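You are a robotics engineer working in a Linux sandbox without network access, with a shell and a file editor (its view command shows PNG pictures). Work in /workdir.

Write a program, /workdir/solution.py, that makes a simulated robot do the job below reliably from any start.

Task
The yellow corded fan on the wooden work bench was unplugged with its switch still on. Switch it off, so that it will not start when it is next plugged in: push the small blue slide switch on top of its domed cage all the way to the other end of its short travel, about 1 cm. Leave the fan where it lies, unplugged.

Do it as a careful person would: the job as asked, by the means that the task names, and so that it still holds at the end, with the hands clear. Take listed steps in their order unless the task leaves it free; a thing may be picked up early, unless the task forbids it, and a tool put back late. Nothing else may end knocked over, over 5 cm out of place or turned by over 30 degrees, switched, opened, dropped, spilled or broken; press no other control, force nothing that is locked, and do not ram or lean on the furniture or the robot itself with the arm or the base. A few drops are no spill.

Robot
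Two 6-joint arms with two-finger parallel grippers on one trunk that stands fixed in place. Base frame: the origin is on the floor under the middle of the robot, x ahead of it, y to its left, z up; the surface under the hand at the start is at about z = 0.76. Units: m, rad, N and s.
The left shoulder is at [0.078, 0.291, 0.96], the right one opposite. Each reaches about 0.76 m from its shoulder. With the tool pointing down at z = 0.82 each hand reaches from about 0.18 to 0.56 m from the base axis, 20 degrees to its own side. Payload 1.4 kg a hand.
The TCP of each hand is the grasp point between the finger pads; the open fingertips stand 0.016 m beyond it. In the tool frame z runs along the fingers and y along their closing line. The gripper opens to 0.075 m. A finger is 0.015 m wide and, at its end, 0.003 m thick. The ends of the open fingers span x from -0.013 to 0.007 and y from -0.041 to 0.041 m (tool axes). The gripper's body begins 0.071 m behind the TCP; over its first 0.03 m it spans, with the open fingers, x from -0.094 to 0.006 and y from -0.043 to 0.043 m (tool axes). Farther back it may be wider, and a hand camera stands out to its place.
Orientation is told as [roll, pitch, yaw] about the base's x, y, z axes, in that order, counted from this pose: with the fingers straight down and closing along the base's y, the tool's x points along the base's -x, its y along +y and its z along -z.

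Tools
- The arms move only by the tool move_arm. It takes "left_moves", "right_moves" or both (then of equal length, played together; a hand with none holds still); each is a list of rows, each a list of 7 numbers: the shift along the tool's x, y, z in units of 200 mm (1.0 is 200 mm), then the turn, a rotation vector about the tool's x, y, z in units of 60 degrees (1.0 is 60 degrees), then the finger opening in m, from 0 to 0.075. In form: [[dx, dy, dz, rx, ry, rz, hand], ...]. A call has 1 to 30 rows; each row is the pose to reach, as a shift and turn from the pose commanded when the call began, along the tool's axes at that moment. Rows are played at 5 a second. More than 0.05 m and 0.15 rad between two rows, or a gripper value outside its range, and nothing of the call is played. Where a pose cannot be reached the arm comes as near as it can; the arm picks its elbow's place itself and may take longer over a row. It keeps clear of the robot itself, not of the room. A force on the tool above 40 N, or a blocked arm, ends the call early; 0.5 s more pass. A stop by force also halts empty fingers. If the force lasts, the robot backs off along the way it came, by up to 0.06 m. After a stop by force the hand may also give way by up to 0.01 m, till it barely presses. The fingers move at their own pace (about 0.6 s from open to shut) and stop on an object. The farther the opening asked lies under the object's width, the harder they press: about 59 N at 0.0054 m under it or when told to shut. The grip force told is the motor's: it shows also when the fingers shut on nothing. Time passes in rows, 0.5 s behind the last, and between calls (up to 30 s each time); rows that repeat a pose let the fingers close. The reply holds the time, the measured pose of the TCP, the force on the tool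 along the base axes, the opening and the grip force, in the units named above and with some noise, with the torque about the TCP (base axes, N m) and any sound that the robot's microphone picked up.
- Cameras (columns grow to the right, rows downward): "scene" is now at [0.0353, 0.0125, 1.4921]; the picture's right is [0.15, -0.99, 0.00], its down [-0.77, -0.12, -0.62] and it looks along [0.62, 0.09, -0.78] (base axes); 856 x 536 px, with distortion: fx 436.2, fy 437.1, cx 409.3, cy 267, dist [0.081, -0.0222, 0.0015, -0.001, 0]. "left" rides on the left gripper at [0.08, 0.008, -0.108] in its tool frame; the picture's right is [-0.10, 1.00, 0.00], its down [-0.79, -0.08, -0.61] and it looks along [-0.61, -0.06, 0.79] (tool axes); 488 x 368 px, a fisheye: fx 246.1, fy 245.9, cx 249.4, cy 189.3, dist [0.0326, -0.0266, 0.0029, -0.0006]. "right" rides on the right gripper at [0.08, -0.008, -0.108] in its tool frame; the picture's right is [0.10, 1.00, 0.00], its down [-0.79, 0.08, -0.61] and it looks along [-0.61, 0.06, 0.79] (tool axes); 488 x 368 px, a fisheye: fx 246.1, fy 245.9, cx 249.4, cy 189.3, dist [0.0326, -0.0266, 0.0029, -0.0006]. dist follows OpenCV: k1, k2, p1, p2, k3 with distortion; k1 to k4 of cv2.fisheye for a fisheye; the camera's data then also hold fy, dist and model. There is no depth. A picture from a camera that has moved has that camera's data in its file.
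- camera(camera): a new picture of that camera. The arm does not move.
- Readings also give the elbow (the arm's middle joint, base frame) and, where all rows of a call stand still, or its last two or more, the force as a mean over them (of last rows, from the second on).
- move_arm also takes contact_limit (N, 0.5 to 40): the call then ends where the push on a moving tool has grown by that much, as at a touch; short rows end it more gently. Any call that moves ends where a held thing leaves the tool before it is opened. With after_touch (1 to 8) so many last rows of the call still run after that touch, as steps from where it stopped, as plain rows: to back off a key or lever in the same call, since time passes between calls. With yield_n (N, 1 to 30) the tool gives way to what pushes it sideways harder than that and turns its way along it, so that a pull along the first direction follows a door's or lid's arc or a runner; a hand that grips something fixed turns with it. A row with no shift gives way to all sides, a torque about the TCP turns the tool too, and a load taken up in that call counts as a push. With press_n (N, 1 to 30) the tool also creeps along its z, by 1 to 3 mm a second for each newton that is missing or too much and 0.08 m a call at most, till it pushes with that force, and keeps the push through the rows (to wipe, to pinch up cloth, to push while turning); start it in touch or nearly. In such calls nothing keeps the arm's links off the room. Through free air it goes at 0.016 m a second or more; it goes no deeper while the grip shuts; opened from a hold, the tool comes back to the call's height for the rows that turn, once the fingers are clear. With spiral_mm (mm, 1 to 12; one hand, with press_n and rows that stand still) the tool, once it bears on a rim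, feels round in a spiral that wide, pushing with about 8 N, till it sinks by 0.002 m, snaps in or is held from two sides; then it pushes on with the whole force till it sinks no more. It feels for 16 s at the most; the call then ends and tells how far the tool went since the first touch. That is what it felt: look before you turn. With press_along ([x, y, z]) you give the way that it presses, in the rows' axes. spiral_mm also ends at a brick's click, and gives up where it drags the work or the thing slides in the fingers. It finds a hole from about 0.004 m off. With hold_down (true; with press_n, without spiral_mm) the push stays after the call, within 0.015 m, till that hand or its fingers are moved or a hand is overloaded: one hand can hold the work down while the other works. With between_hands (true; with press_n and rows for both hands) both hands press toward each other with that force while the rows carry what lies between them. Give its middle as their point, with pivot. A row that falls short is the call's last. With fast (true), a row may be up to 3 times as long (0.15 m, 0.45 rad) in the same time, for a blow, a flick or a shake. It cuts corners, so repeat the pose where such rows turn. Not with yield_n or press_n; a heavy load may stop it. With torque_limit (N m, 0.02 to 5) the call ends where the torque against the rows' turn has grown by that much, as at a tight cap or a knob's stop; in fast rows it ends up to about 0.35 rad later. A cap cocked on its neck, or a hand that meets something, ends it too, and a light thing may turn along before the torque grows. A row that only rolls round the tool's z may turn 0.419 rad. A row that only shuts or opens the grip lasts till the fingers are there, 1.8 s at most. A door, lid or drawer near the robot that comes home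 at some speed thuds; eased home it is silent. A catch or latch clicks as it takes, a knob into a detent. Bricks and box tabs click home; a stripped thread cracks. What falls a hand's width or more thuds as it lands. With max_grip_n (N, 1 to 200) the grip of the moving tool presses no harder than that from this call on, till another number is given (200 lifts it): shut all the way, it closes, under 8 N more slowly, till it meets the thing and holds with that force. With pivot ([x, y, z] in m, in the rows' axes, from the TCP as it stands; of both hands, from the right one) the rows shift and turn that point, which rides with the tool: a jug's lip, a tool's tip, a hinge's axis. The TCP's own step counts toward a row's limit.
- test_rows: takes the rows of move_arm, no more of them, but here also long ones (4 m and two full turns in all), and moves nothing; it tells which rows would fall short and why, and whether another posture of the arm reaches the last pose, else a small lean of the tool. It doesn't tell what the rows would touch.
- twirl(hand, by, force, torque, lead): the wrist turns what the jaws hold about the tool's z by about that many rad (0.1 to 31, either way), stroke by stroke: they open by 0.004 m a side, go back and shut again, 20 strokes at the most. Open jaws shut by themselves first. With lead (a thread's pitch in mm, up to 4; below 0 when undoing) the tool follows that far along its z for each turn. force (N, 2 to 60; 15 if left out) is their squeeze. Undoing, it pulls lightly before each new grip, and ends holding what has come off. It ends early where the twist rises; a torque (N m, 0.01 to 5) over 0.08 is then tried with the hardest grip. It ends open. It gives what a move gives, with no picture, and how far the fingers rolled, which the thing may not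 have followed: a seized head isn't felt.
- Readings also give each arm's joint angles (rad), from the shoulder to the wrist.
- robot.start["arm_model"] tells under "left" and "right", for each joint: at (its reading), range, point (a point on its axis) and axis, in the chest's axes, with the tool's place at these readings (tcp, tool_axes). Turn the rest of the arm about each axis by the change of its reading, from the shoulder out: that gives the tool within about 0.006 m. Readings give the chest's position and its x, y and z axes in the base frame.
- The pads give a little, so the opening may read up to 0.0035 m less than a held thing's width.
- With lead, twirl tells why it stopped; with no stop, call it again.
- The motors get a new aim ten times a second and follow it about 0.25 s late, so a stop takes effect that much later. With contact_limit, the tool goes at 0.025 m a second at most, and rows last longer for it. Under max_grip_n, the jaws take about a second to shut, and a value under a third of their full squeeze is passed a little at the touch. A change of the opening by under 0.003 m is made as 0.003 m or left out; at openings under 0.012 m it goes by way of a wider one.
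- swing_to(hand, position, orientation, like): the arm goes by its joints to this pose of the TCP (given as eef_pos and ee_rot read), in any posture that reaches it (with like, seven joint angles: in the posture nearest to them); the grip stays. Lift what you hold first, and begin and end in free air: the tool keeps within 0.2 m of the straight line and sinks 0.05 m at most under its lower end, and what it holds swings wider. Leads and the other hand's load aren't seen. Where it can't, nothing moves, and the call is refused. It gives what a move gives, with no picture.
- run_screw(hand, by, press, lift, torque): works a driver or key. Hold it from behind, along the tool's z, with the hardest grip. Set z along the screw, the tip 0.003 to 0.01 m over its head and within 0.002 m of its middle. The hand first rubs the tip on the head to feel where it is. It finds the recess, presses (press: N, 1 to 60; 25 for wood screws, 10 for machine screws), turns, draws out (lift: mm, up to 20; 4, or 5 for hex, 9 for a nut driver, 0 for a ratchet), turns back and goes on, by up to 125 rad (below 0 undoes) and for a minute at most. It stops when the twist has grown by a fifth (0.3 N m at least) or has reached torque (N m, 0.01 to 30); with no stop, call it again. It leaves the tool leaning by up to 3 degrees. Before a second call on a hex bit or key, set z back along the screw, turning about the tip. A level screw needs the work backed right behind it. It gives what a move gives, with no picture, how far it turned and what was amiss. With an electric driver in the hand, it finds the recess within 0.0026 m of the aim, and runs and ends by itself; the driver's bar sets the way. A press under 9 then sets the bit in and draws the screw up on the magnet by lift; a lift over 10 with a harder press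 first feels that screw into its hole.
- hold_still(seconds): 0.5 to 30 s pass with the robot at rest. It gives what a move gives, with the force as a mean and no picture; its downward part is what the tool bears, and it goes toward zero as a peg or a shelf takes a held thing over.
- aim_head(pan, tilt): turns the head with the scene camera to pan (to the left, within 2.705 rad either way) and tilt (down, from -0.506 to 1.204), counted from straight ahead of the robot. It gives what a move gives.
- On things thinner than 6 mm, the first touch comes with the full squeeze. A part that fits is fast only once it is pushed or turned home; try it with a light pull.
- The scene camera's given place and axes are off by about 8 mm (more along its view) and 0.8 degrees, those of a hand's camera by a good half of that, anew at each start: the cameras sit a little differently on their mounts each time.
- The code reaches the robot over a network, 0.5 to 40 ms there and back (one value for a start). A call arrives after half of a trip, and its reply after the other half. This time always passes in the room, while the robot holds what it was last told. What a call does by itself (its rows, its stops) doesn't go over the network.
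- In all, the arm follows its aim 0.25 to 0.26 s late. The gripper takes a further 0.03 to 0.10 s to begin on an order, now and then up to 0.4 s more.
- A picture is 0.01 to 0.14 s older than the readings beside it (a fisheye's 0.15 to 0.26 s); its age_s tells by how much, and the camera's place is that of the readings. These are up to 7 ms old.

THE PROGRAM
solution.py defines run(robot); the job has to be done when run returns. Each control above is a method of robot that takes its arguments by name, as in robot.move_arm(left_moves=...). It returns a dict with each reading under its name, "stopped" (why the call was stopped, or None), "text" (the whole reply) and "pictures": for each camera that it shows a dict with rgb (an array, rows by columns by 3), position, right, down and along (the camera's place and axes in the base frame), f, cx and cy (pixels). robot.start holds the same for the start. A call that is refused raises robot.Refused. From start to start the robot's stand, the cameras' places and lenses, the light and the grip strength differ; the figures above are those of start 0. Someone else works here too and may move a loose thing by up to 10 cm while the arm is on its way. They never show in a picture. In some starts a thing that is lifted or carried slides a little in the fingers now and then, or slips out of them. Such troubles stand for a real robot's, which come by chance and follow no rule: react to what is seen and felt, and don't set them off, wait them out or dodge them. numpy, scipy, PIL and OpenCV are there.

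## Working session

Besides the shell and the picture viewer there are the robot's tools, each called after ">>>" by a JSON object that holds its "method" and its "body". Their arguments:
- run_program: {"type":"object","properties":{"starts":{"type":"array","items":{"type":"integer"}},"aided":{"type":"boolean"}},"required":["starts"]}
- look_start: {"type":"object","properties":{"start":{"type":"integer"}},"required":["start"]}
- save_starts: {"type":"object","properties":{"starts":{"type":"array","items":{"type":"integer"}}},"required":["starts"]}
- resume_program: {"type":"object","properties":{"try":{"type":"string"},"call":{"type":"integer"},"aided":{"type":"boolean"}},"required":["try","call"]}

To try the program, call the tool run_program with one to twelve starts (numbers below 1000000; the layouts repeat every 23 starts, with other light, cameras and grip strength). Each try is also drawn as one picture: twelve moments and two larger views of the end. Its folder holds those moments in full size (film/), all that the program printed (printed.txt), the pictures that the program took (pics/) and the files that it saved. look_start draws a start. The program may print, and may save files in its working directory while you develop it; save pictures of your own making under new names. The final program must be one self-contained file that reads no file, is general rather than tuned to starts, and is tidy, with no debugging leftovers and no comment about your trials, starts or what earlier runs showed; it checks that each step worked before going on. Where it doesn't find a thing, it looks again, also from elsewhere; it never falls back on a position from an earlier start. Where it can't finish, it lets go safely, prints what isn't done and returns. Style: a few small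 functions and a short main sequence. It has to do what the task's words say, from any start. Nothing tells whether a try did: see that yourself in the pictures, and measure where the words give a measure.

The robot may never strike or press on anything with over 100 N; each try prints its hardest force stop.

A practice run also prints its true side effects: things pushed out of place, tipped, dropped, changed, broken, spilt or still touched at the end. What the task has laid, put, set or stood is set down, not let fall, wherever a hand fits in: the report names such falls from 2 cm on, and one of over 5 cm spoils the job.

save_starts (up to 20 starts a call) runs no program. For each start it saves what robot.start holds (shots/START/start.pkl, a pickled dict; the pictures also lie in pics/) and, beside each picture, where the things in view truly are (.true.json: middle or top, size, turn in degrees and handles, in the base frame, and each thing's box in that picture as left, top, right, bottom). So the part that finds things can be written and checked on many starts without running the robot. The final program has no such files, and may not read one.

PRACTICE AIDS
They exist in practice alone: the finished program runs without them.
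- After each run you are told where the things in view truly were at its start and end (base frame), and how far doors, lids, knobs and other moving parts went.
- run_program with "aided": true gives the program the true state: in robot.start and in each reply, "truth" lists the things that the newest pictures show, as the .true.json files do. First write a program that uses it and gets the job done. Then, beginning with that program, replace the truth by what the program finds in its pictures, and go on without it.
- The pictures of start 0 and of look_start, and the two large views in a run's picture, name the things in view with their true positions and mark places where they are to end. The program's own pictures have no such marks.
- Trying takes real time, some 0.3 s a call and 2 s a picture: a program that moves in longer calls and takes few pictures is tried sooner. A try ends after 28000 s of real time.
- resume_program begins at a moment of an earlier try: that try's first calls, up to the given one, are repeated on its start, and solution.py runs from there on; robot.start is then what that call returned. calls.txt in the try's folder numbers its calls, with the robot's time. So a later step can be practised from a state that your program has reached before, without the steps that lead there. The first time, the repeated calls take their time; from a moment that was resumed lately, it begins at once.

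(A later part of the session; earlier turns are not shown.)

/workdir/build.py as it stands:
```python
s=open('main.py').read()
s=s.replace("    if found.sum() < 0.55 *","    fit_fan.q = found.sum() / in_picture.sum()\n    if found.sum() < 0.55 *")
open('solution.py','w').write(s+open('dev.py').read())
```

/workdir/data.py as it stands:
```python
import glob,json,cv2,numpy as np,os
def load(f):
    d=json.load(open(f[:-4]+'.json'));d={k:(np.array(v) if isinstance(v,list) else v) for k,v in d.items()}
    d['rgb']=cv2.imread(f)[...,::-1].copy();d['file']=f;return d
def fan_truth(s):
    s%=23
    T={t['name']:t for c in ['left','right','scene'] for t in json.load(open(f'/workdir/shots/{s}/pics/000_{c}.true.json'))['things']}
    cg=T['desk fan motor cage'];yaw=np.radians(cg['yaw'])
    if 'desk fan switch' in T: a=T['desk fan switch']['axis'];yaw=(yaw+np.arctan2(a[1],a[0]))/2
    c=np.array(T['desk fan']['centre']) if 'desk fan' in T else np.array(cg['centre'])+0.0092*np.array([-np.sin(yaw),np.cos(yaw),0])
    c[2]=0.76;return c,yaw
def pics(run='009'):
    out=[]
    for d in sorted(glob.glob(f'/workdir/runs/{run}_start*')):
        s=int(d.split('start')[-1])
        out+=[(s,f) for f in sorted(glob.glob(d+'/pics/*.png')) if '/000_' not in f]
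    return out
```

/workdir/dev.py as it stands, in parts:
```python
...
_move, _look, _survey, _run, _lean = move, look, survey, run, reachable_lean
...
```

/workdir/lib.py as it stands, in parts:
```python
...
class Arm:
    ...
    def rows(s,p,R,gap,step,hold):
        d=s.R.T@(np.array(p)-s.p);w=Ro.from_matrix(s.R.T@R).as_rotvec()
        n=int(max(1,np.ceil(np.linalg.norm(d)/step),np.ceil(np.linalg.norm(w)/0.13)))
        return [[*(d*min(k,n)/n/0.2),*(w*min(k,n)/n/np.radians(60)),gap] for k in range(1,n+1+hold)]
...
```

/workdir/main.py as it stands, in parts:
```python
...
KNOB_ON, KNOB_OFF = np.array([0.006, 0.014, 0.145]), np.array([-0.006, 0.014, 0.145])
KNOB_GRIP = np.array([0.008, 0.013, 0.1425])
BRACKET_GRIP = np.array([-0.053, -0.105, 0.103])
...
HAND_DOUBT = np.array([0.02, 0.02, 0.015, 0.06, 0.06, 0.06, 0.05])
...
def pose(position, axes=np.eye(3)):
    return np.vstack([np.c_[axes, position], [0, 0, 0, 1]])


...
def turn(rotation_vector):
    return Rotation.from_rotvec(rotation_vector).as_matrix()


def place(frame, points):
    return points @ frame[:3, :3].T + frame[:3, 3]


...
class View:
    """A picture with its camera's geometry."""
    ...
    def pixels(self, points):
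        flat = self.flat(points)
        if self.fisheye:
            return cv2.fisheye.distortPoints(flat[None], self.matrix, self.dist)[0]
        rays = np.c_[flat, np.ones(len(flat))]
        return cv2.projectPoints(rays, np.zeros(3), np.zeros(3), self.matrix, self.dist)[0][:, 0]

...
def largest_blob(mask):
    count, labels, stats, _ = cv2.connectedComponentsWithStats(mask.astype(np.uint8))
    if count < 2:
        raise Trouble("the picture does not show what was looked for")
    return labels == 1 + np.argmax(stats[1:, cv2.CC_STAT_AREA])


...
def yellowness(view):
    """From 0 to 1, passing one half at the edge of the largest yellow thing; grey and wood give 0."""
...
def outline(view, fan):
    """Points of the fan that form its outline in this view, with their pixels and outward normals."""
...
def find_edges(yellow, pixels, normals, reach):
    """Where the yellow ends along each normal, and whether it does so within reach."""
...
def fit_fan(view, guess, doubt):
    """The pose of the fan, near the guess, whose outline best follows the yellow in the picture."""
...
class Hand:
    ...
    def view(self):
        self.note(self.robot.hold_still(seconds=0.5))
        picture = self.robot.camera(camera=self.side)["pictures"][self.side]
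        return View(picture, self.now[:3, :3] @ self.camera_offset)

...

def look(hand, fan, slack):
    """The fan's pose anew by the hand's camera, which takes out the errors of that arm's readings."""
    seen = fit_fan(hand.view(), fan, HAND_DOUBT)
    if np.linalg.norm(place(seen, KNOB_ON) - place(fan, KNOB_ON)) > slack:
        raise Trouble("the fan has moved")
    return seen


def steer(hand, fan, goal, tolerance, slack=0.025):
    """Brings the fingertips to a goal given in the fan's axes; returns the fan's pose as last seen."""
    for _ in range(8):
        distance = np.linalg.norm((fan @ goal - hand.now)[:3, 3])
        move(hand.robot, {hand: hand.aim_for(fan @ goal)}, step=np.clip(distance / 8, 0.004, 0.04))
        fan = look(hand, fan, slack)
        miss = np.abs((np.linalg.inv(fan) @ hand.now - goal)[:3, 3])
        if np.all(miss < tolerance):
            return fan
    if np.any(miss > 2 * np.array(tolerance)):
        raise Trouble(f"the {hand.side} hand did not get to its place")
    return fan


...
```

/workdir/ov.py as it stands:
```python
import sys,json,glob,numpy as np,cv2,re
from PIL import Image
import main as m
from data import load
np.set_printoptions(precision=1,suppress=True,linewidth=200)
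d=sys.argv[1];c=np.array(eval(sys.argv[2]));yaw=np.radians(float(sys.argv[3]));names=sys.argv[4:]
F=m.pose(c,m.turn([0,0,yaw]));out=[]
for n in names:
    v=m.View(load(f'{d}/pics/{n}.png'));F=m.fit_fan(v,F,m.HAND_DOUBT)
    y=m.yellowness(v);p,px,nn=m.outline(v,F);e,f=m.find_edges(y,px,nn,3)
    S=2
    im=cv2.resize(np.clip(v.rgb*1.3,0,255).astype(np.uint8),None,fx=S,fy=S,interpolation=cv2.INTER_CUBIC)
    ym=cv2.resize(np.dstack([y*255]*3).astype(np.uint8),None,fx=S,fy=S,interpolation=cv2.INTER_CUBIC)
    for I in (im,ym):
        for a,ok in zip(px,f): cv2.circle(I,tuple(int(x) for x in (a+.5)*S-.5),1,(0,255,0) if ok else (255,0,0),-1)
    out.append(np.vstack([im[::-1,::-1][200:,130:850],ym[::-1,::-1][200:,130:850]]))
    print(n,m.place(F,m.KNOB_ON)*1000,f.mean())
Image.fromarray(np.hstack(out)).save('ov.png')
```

View /workdir/ov.png

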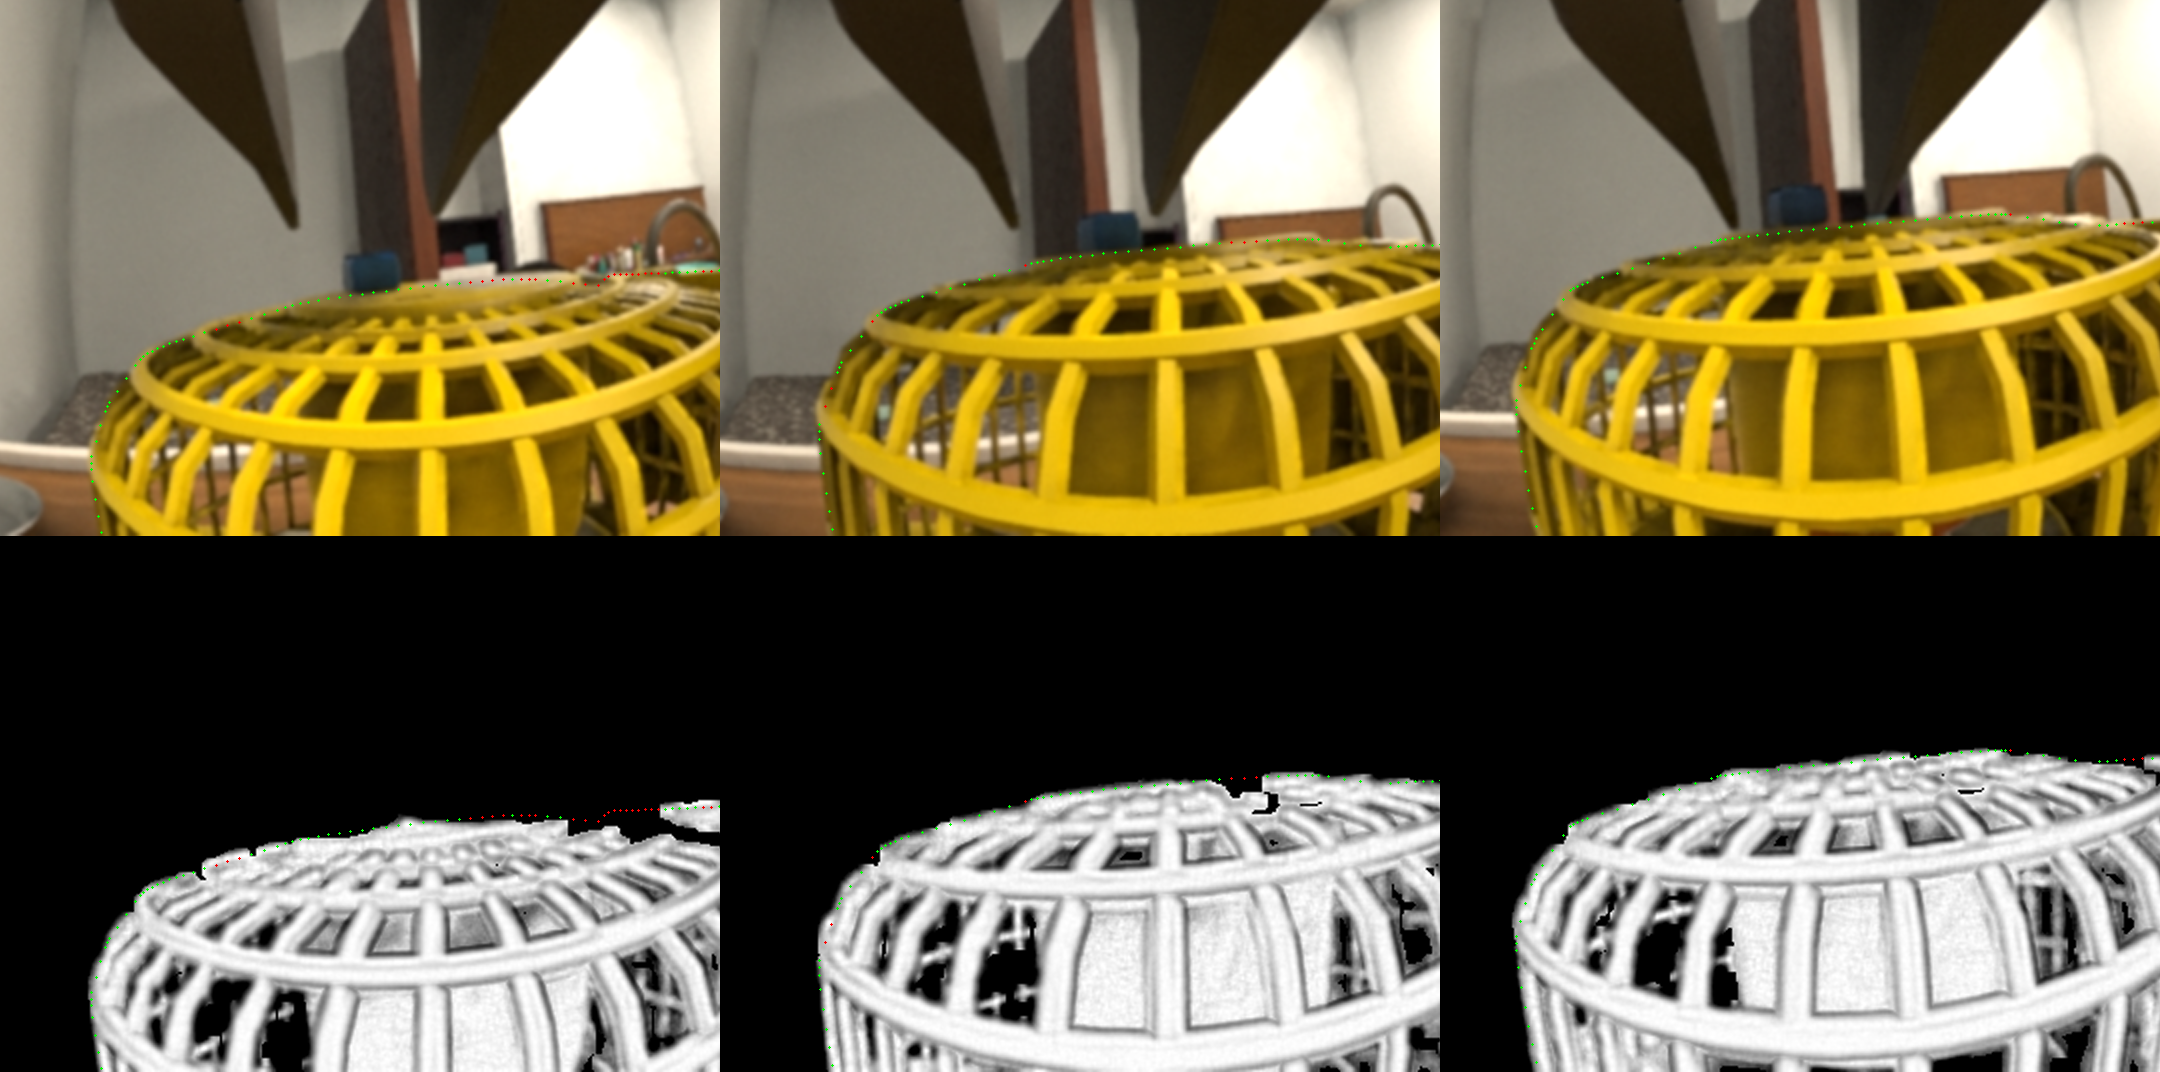

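```bash
cd /workdir && sed -i 's/\[200:,130:850\]/[300:,60:]/g' ov.py && python3 ov.py runs/015_start19 "[0.646,0.05,0.76]" 6 039_left 043_left
```

```text
039_left [641.4  60.2 907.8] 0.3333333333333333
043_left [630.3  59.1 910.1] 0.35514018691588783
```

View /workdir/ov.png

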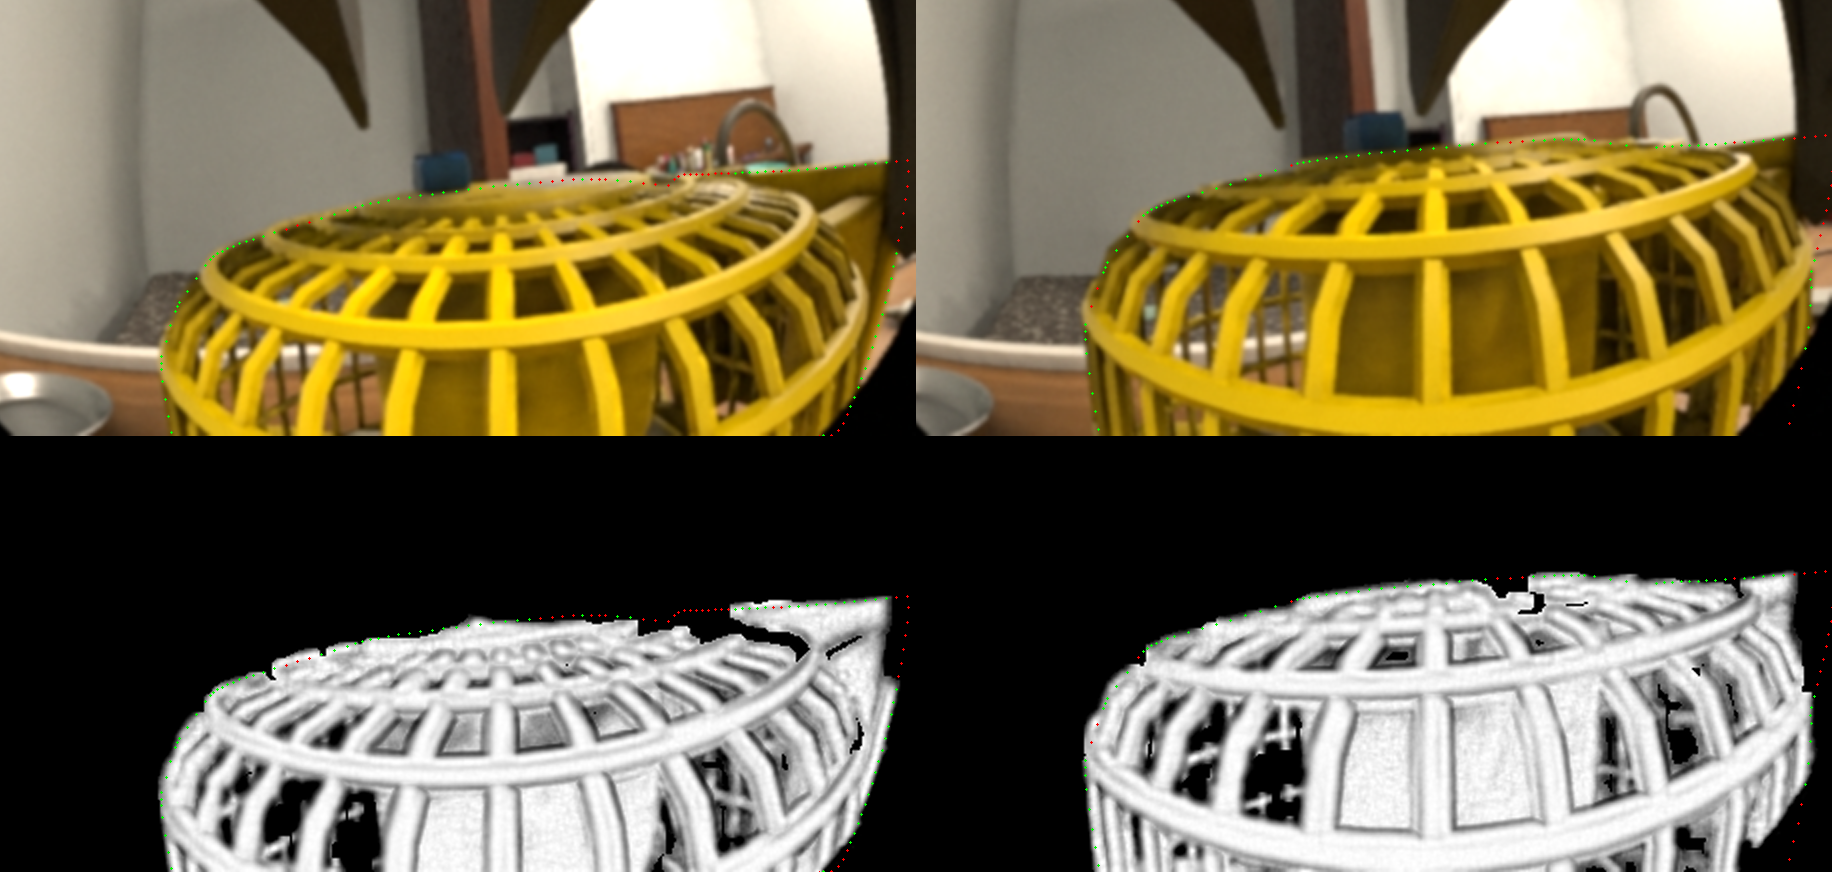

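```bash
cd /workdir && cat > sc.py <<'EOF'
import sys,glob,re,numpy as np
np.set_printoptions(precision=1,suppress=True,linewidth=220)
def vec(s): return np.array(s.split(),float)
for d in sorted(sum([glob.glob(f'runs/{a}_start*') for a in sys.argv[1:]],[]),key=lambda d:(d[:8],int(d.split('start')[1]))):
    L=open(d+'/log.txt').read().split('\n')
    S=np.array([vec(re.search(r'shift \[(.*?)\]',l).group(1)) for l in L if l.startswith('LOOK') and l.split()[2]=='l'])[1:]
    print(d[5:],np.cumsum(S[:,0]))
EOF
python3 sc.py 012 013 015
```

```text
012_start1 [ 0.7  0.2 -0.6 -1.3 -1.4 -2.2]
012_start5 [-5.9 -3.6 -2.7 -1.9 -2.  -1.7 -2.9 -3.8]
012_start9 [-5.  -5.2 -4.3 -4.7 -6.1]
012_start10 [-0.8 -2.7 -3.6 -4.5 -4.6 -5.2]
013_start2 [-0.8  0.8  0.6  0.9]
013_start3 [-2.5 -1.6 -0.3 -0.7 -1.4 -1.5 -1.7 -2. ]
013_start4 [5.5 7.  8.  8.9]
013_start6 [6.2 9.3 8.9 8.4]
013_start7 [-0.2  2.2  1.8  1.1  1.5  1.2]
013_start8 [-0.9  1.4  2.6  1.9  3.9  0.6  1.6]
013_start11 [5.4 6.7 8.8 8.6]
013_start12 [-5.2 -5.6 -3.1 -3.1 -3.2 -2.6 -2.9]
015_start8 [-0.8  0.4 -0.1 -2.   0.7  0.6  3.   1.3]
015_start9 [-1.5  2.2  2.8 -5.3 -6.1]
015_start13 [2.8 3.8 5.6 6.1]
015_start17 [-4.1 -0.2 -3.  -5.6 -3.6 -4.3 -4.7 -3.8 -4.6 -5.  -4.2]
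015_start19 [-3.1  3.6 -7.1 -6.  -0.1 -1.8  2.  -3.1  1.3  2.8 -4.2 -3.9 -1.1 -0.6]
015_start21 [-8.6 -6.8 -7.3 -6.2 -4.8 -7.5 -8.1 -8.7 -9. ]
```

```bash
cd /workdir && cat > t8.py <<'EOF'
import sys,glob,re,numpy as np,cv2
import main as m
from main import *
from data import *
from PIL import Image
np.set_printoptions(precision=1,suppress=True,linewidth=220)
def find_knob(view,fan):
    centre=view.pixels(place(fan,KNOB_ON))[0]
    radius=view.matrix[0,0]*0.016/np.linalg.norm(place(fan,KNOB_ON)-view.origin)
    red,_,blue=np.moveaxis(view.rgb,2,0);rows,columns=np.indices(red.shape)
    near=np.hypot(columns-centre[0],rows-centre[1])<radius
    blueness=near*(blue-red)/(blue+red+20)
    knob=largest_blob(blueness>max(0.05,0.4*blueness.max()))
    return np.array([columns[knob].mean(),rows[knob].mean()]),knob,centre
if __name__=='__main__':
  tiles=[]
  for run in ('012','013','015'):
    for d in sorted(glob.glob(f'runs/{run}_start*')):
        s=int(d.split('start')[1]);c,yaw=fan_truth(s);F=pose(c,turn([0,0,yaw]));o=[];row=[]
        fs=sorted(glob.glob(d+'/pics/*_left.png'))[2:]
        for f in fs:
            v=View(load(f));F=fit_fan(v,F,HAND_DOUBT)
            try:
                k,mask,ce=find_knob(v,F);o.append('(%.1f %.1f n%d)'%(*(k-ce),mask.sum()))
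            except Trouble: o.append('-');continue
            if f in (fs[0],fs[1],fs[-1]):
                u,w=np.round(ce).astype(int);im=np.clip(v.rgb*1.4,0,255).astype(np.uint8)[w-24:w+24,u-32:u+32];mk=mask[w-24:w+24,u-32:u+32]
                im=cv2.resize(im,None,fx=3,fy=3,interpolation=cv2.INTER_CUBIC);mk=cv2.resize(mk.astype(np.uint8),None,fx=3,fy=3,interpolation=cv2.INTER_NEAREST)
                cv2.drawContours(im,cv2.findContours(mk,cv2.RETR_EXTERNAL,cv2.CHAIN_APPROX_NONE)[0],-1,(255,0,0),1);tiles.append(im[::-1,::-1])
        print(d[5:],' '.join(o))
  while len(tiles)%9: tiles.append(tiles[0]*0)
  Image.fromarray(np.vstack([np.hstack(tiles[i:i+9]) for i in range(0,len(tiles),9)])).save('ov.png')
EOF
python3 t8.py
```

```text
012_start1 (-1.4 1.2 n76) (-1.8 2.5 n329) (-0.1 4.5 n230) (0.6 5.8 n232) (0.8 6.6 n143) (1.6 7.6 n112) (0.3 6.3 n155)
012_start10 (-1.1 1.4 n75) (-1.8 2.7 n232) (-0.7 3.7 n221) (-0.3 5.7 n149) (1.3 6.6 n42) (-0.1 7.2 n51) (-2.5 6.9 n86)
012_start5 (-1.3 1.8 n111) (-0.5 1.9 n240) (-3.7 3.0 n255) (-2.4 4.4 n179) (-2.4 2.8 n249) (-4.1 3.8 n259) (-3.1 3.2 n241) (-1.9 3.7 n235) (-2.7 4.0 n209)
012_start9 (-1.2 0.5 n97) (-2.3 1.6 n258) (-4.2 3.6 n298) (-4.3 3.6 n296) (-4.1 3.2 n297) (-3.0 4.1 n224)
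013_start11 (-1.5 1.4 n79) (-1.8 2.3 n209) (-1.7 3.5 n277) (-1.7 5.8 n187) (-2.0 6.4 n183)
013_start12 (-0.9 0.7 n100) (-1.4 2.0 n243) (-2.5 3.4 n276) (-2.7 3.0 n235) (-2.3 3.6 n230) (-4.1 3.9 n262) (-3.0 4.7 n215) (-3.1 5.3 n191)
013_start2 (-1.2 1.6 n79) (-2.0 2.0 n203) (-4.3 3.9 n239) (-2.2 6.2 n156) (-3.0 5.1 n126)
013_start3 (-1.1 1.2 n86) (-1.3 1.7 n228) (-3.7 2.9 n254) (-3.1 4.1 n225) (-2.6 4.2 n204) (-2.4 4.6 n204) (-2.5 4.5 n201) (-2.8 4.0 n210) (-1.9 4.9 n168)
013_start4 (-1.3 2.6 n84) (-1.3 2.2 n165) (-3.4 3.0 n250) (-3.5 5.2 n180) (-2.1 5.6 n158)
013_start6 (-1.2 2.0 n76) (-2.1 2.4 n178) (-4.3 2.9 n240) (-4.6 3.8 n249) (-2.7 5.4 n158)
013_start7 (-1.2 0.6 n78) (-1.2 1.7 n226) (-3.6 3.0 n241) (-2.8 3.9 n213) (-3.1 2.5 n269) (-3.0 3.9 n233) (-3.4 3.0 n236)
013_start8 (-1.5 1.3 n104) (-1.4 1.9 n261) (-5.0 3.7 n298) (-2.6 5.4 n216) (-2.5 3.2 n259) (-8.7 4.3 n333) (-7.3 4.1 n334) (-5.6 7.3 n199)
015_start13 (-1.3 1.2 n83) (-2.1 3.2 n244) (-2.2 3.6 n297) (-2.0 3.8 n215) (-2.8 5.1 n188)
015_start17 (-0.9 0.9 n85) (-1.3 2.0 n289) (-4.9 3.3 n327) (-2.1 3.6 n339) (-1.8 2.6 n319) (-2.3 3.8 n277) (-2.5 2.9 n324) (-2.6 2.6 n320) (-2.7 3.6 n290) (-3.0 3.2 n329) (-2.6 2.6 n323) (-2.7 4.2 n266)
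015_start19 (-1.0 0.9 n84) (-2.7 3.4 n269) (-13.2 7.4 n347) (-1.5 3.7 n384) (-0.6 5.3 n206) (-5.0 5.8 n324) (-4.9 4.0 n399) (-6.5 6.4 n383) (-2.3 5.5 n315) (-6.5 7.0 n325) (-7.9 8.4 n295) (-1.8 5.5 n371) (-3.1 6.2 n361) (-6.8 8.0 n339) (-6.8 6.4 n340)
015_start21 (-1.1 1.9 n75) (-1.0 2.6 n298) (-4.4 4.1 n279) (-2.7 4.6 n224) (-2.2 3.6 n274) (-4.6 4.1 n298) (-2.5 5.7 n222) (-1.7 5.7 n206) (-2.0 5.4 n231) (-1.2 4.1 n215)
015_start8 (-1.0 1.1 n102) (-1.9 2.6 n321) (-3.3 3.5 n340) (-2.4 3.6 n348) (-0.9 2.9 n374) (-1.7 5.8 n234) (-2.5 4.1 n373) (-5.9 4.6 n355) (-2.7 6.1 n236)
015_start9 (-1.0 0.8 n98) (-4.6 3.4 n314) (-8.7 5.4 n367) (-7.7 5.3 n412) (-0.2 4.1 n303) (-2.2 4.0 n305)
```

View /workdir/ov.png

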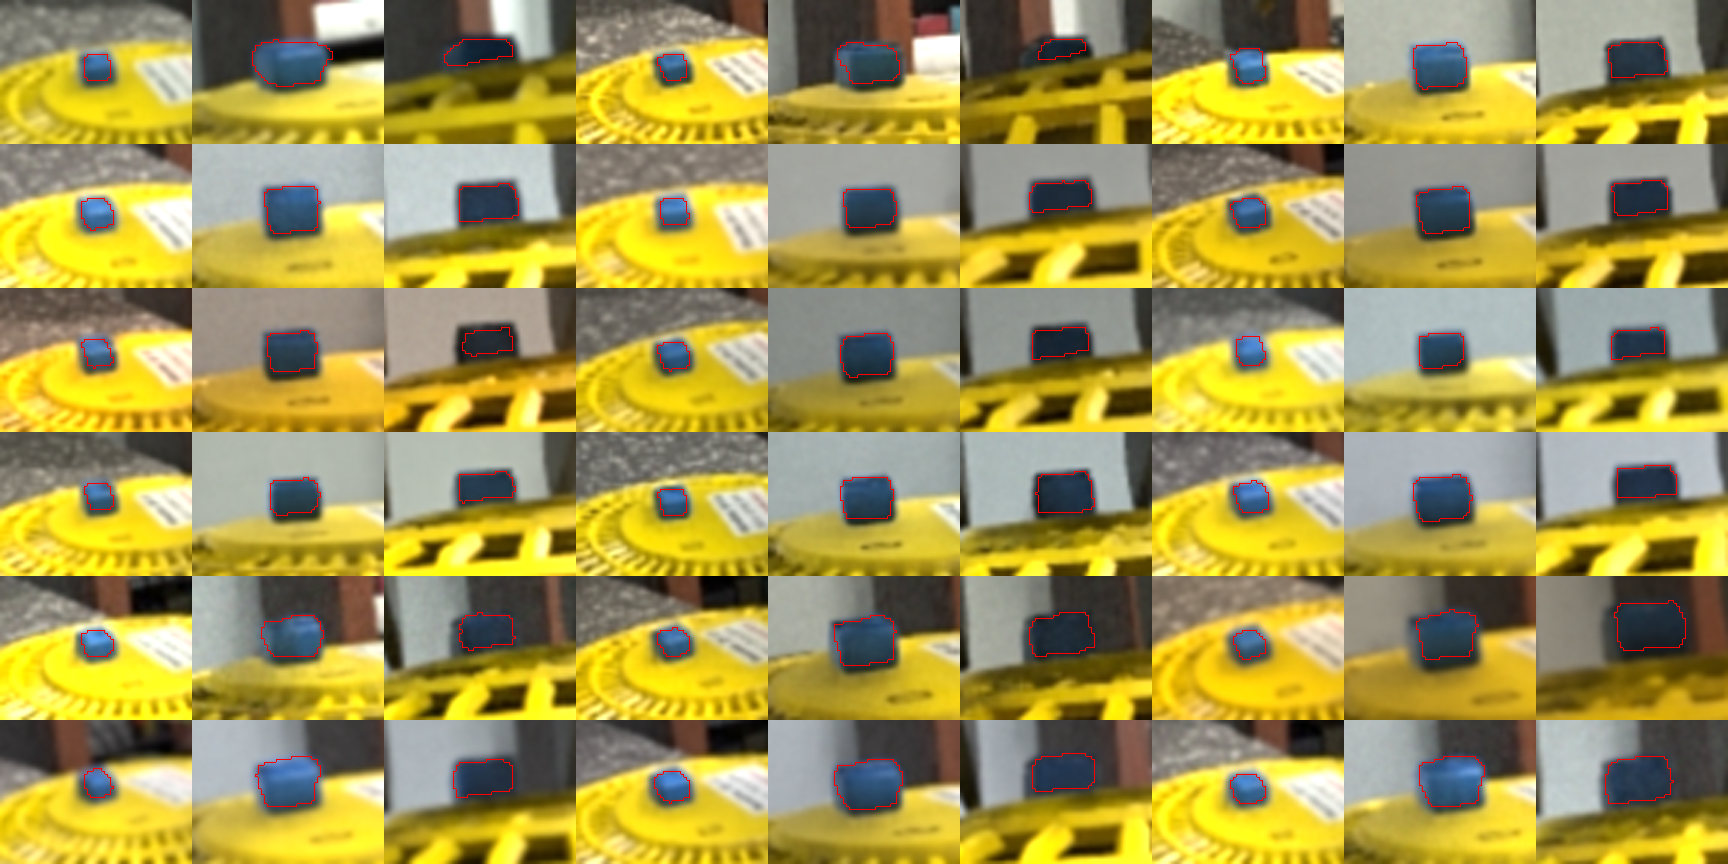

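```bash
cd /workdir && cat > t9.py <<'EOF'
import sys,glob,re,numpy as np,cv2
from main import *
from data import *
from t8 import find_knob
from multiprocessing import Pool
np.set_printoptions(precision=1,suppress=True,linewidth=250)
def fit2(view, guess, doubt, w=0):
    def changed(change):
        swing = pose(view.origin + change[:3], turn(change[3:6])) @ pose(-view.origin)
        return swing @ guess @ pose(np.zeros(3), turn([0, 0, change[6]]))
    def misfit(change):
        gaps = np.sum((view.pixels(place(changed(change), points[found])) - edges[found]) * normals[found], axis=1)
        r=np.append(np.sign(gaps) * np.sqrt(np.log1p((5 * gaps / reach) ** 2)) / 2, change / doubt)
        if w: r=np.append(r,w*3/reach*(view.pixels(place(changed(change),KNOB_ON-[0,.001,0]))[0,0]-knob[0]))
        return r
    yellow, change = yellowness(view), np.zeros(7)
    if w: knob=find_knob(view,guess)[0]
    for reach in (60, 50, 40, 30, 20, 12, 8, 5, 4, 3):
        points, pixels, normals = outline(view, changed(change))
        edges, found = find_edges(yellow, pixels, normals, reach)
        change = least_squares(misfit, change, x_scale=doubt, max_nfev=15).x
    in_picture = np.all((pixels > 5) & (pixels < np.array(yellow.shape[::-1]) - 5), axis=1)
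    return changed(change),found.sum()/in_picture.sum()
def one(a):
    d,k,w=a
    s=int(d.split('start')[1]);c,yaw=fan_truth(s);F=pose(c,turn([0,0,yaw]));X=[];U=[];Q=[];A=[];last=None
    for i,f in enumerate(sorted(glob.glob(d+'/pics/*_left.png'))[2:]):
        v=View(load(f))
        sc=1 if last is None or not k else min(1,k*(0.02+np.linalg.norm(v.origin-last)))
        F,q=fit2(v,F,HAND_DOUBT*sc,w if i else 0);last=v.origin
        kk,_,ce=find_knob(v,F);X.append(place(F,KNOB_ON)*1000);U.append((kk-ce)[0]);Q.append(q);A.append(F[:3,:3])
    dA=[np.degrees(Rotation.from_matrix(a@b.T).magnitude()) for a,b in zip(A[2:],A[3:])]
    return np.array(X),np.array(U),np.array(Q),np.array(dA)
if __name__=='__main__':
    D=sorted(sum([glob.glob(f'runs/{r}_start*') for r in ('012','013','015')],[]))
    with Pool() as p:
        for k,w in eval(sys.argv[1]):
            R=p.map(one,[(d,k,w) for d in D])
            dx=np.vstack([np.diff(r[0][2:],axis=0) for r in R]);U=np.concatenate([r[1][2:] for r in R]);Q=np.concatenate([r[2] for r in R])
            print('k',k,'w',w,'step rms',np.sqrt((dx**2).mean(0)),'max',np.abs(dx).max(0),'knob u mean %.1f sd %.1f min %.1f'%(U.mean(),U.std(),U.min()),'q min %.2f mean %.2f'%(Q.min(),Q.mean()),'rot %.1f'%np.concatenate([r[3] for r in R]).mean())
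            if len(sys.argv)>2:
                for d,r in zip(D,R): print('  ',d[5:],r[0][1:,0]-r[0][0,0])
EOF
nproc; time OMP_NUM_THREADS=1 python3 t9.py "[(0,0),(0,2),(0,5),(5,0),(2.5,0),(1.2,0),(2.5,2),(2.5,5)]"
```

```text
2
k 0 w 0 step rms [2.3 1.3 0.7] max [10.9  4.7  2.4] knob u mean -3.1 sd 2.2 min -13.2 q min 0.65 mean 0.85 rot 1.3
k 0 w 2 step rms [1.6 1.5 0.6] max [4.1 4.1 2. ] knob u mean -1.8 sd 0.2 min -2.2 q min 0.65 mean 0.85 rot 1.1
k 0 w 5 step rms [1.6 1.5 0.6] max [4.2 4.1 2. ] knob u mean -1.7 sd 0.1 min -2.1 q min 0.66 mean 0.85 rot 1.1
k 5 w 0 step rms [0.8 1.3 0.7] max [2.8 4.2 2. ] knob u mean -2.3 sd 1.3 min -6.4 q min 0.61 mean 0.85 rot 0.3
k 2.5 w 0 step rms [0.6 1.3 0.6] max [1.6 3.8 1.9] knob u mean -2.1 sd 1.1 min -4.8 q min 0.63 mean 0.85 rot 0.2
k 1.2 w 0 step rms [0.5 1.2 0.5] max [1.4 3.9 1.6] knob u mean -2.1 sd 1.4 min -10.0 q min 0.48 mean 0.84 rot 0.1
k 2.5 w 2 step rms [0.6 1.4 0.6] max [1.6 4.1 1.9] knob u mean -1.8 sd 0.3 min -2.5 q min 0.61 mean 0.85 rot 0.2
k 2.5 w 5 step rms [0.6 1.5 0.6] max [1.6 4.3 1.8] knob u mean -1.7 sd 0.1 min -2.1 q min 0.61 mean 0.85 rot 0.2
real	1m35.812s
user	3m3.106s
sys	0m2.497s
```

```bash
cd /workdir && OMP_NUM_THREADS=1 python3 t9.py "[(5,0)]" v; cat > t10.py <<'EOF'
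from t9 import *
def job(d):
    rng=np.random.default_rng(int(d.split('start')[1]));out=[]
    for side in ('left','right'):
        s=int(d.split('start')[1]);c,yaw=fan_truth(s);F=pose(c,turn([0,0,yaw]))
        fs=sorted(glob.glob(d+f'/pics/*_{side}.png'))[2:]
        for f in fs[:3]:
            v=View(load(f));F,q=fit2(v,F,HAND_DOUBT)
        for mag in (0.006,0.012,0.025,0.05):
            a=rng.uniform(0,6.28);G=pose([mag*np.cos(a),mag*np.sin(a),0])@F
            try: H,q=fit2(v,G,HAND_DOUBT*0.15)
            except Exception as e: out.append((side,mag,-1,0,0));continue
            out.append((side,mag,np.linalg.norm(place(H,KNOB_ON)-place(F,KNOB_ON))*1000,q,np.linalg.norm(place(H,KNOB_ON)-place(G,KNOB_ON))*1000))
    return out
if __name__=='__main__':
    D=sorted(sum([glob.glob(f'runs/{r}_start*') for r in ('012','013','015')],[]))
    with Pool() as p: R=sum(p.map(job,D),[])
    for side in ('left','right'):
        for mag in (0.006,0.012,0.025,0.05):
            r=np.array([x[2:] for x in R if x[0]==side and x[1]==mag]);ok=(r[:,1]>.55)&(r[:,2]<25)
            print(side,mag,'accepted errs',np.sort(r[ok,0]),'rejected',(~ok).sum())
EOF
OMP_NUM_THREADS=1 python3 t10.py
```

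```text
k 5 w 0 step rms [0.8 1.3 0.7] max [2.8 4.2 2. ] knob u mean -2.3 sd 1.3 min -6.4 q min 0.61 mean 0.85 rot 0.3
   012_start1 [ 2.   1.4  0.7 -0.1 -0.6 -1. ]
   012_start10 [-1.5 -3.3 -4.2 -5.8 -6.4 -6.4]
   012_start5 [-4.6 -4.3 -3.1 -2.3 -2.7 -2.2 -2.4 -3.3]
   012_start9 [-4.  -4.3 -4.3 -4.3 -5.2]
   013_start11 [4.7 6.2 7.  7.1]
   013_start12 [-5.5 -6.7 -5.4 -4.8 -4.5 -4.3 -4.1]
   013_start2 [-0.8 -0.8 -0.7 -0.2]
   013_start3 [-2.8 -3.6 -2.7 -2.5 -2.5 -2.7 -2.8 -2.8]
   013_start4 [5.2 6.1 6.5 7.4]
   013_start6 [6.  7.8 7.7 8.3]
   013_start7 [1.2 2.  2.6 2.2 2.  2. ]
   013_start8 [-0.9 -0.5  1.   1.5  2.6  2.   0.9]
   015_start13 [2.9 3.8 5.  5.6]
   015_start17 [-4.2 -2.9 -2.7 -4.3 -4.2 -3.5 -3.9 -4.2 -3.5 -4.1 -4.4]
   015_start19 [-3.1 -3.  -5.9 -6.6 -5.2 -4.3 -4.5 -4.8 -5.5 -6.1 -6.3 -6.1 -6.3 -6.6]
   015_start21 [-8.6 -9.7 -8.2 -7.8 -7.8 -8.  -8.6 -9.6 -9.5]
   015_start8 [-1.2  0.1 -0.1 -0.2 -0.2  0.1 -0.5  0.1]
   015_start9 [-1.1 -0.8  0.3 -1.7 -3.2]
left 0.006 accepted errs [0.1 0.1 0.1 0.2 0.2 0.2 0.2 0.2 0.3 0.3 0.4 0.4 0.4 0.5 0.6 0.6 0.7 0.7] rejected 0
left 0.012 accepted errs [0.2 0.3 0.4 0.5 0.5 0.8 0.8 0.9 0.9 0.9 1.  1.  1.  1.1 1.3 1.6 1.9 7.1] rejected 0
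left 0.025 accepted errs [12.3 13.3 15.7 15.8 16.  17.5 21.1 22.7 22.8] rejected 9
left 0.05 accepted errs [] rejected 18
right 0.006 accepted errs [0.  0.  0.1 0.1 0.1 0.1 0.1 0.1 0.1 0.1 0.1 0.1 0.1 0.1 0.2 0.2 0.6 1.6] rejected 0
right 0.012 accepted errs [0.1 0.1 0.1 0.1 0.1 0.1 0.1 0.1 0.2 0.2 0.2 0.2 0.2 0.3 0.3 0.3 0.3 0.4] rejected 0
right 0.025 accepted errs [0.1 0.1 0.2 0.3 0.4 0.4 0.4 0.5 0.5 0.5 0.6 0.6 0.6 0.7 0.7 0.7] rejected 2
right 0.05 accepted errs [] rejected 18
```

```bash
cd /workdir && python3 - <<'EOF'
s=open('main.py').read()
def rep(a,b):
    global s
    assert s.count(a)==1,a
    s=s.replace(a,b)
rep('''def look(hand, fan, slack):
    """The fan's pose anew by the hand's camera, which takes out the errors of that arm's readings."""
    seen = fit_fan(hand.view(), fan, HAND_DOUBT)
''','''def look(hand, fan, distance, slack):
    """The fan's pose anew by the hand's camera, which takes out the errors of that arm's readings.

    These change with the posture, so the doubt grows with the distance gone since the last look.
    """
    seen = fit_fan(hand.view(), fan, HAND_DOUBT * min(1, 0.1 + 5 * distance))
''')
rep("fan = look(hand, fan, slack)","fan = look(hand, fan, distance, slack)")
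rep("KNOB_GRIP = np.array([0.008,","KNOB_GRIP = np.array([0.009,")
open('main.py','w').write(s)
d=open('dev.py').read()
d=d.replace("def look(hand, fan, slack):\n    f = _look(hand, fan, slack)","def look(hand, fan, distance, slack):\n    f = _look(hand, fan, distance, slack)")
open('dev.py','w').write(d)
EOF
python3 build.py; grep -n "def look" solution.py
```

```text
278:def look(hand, fan, distance, slack):
429:def look(hand, fan, distance, slack):
```

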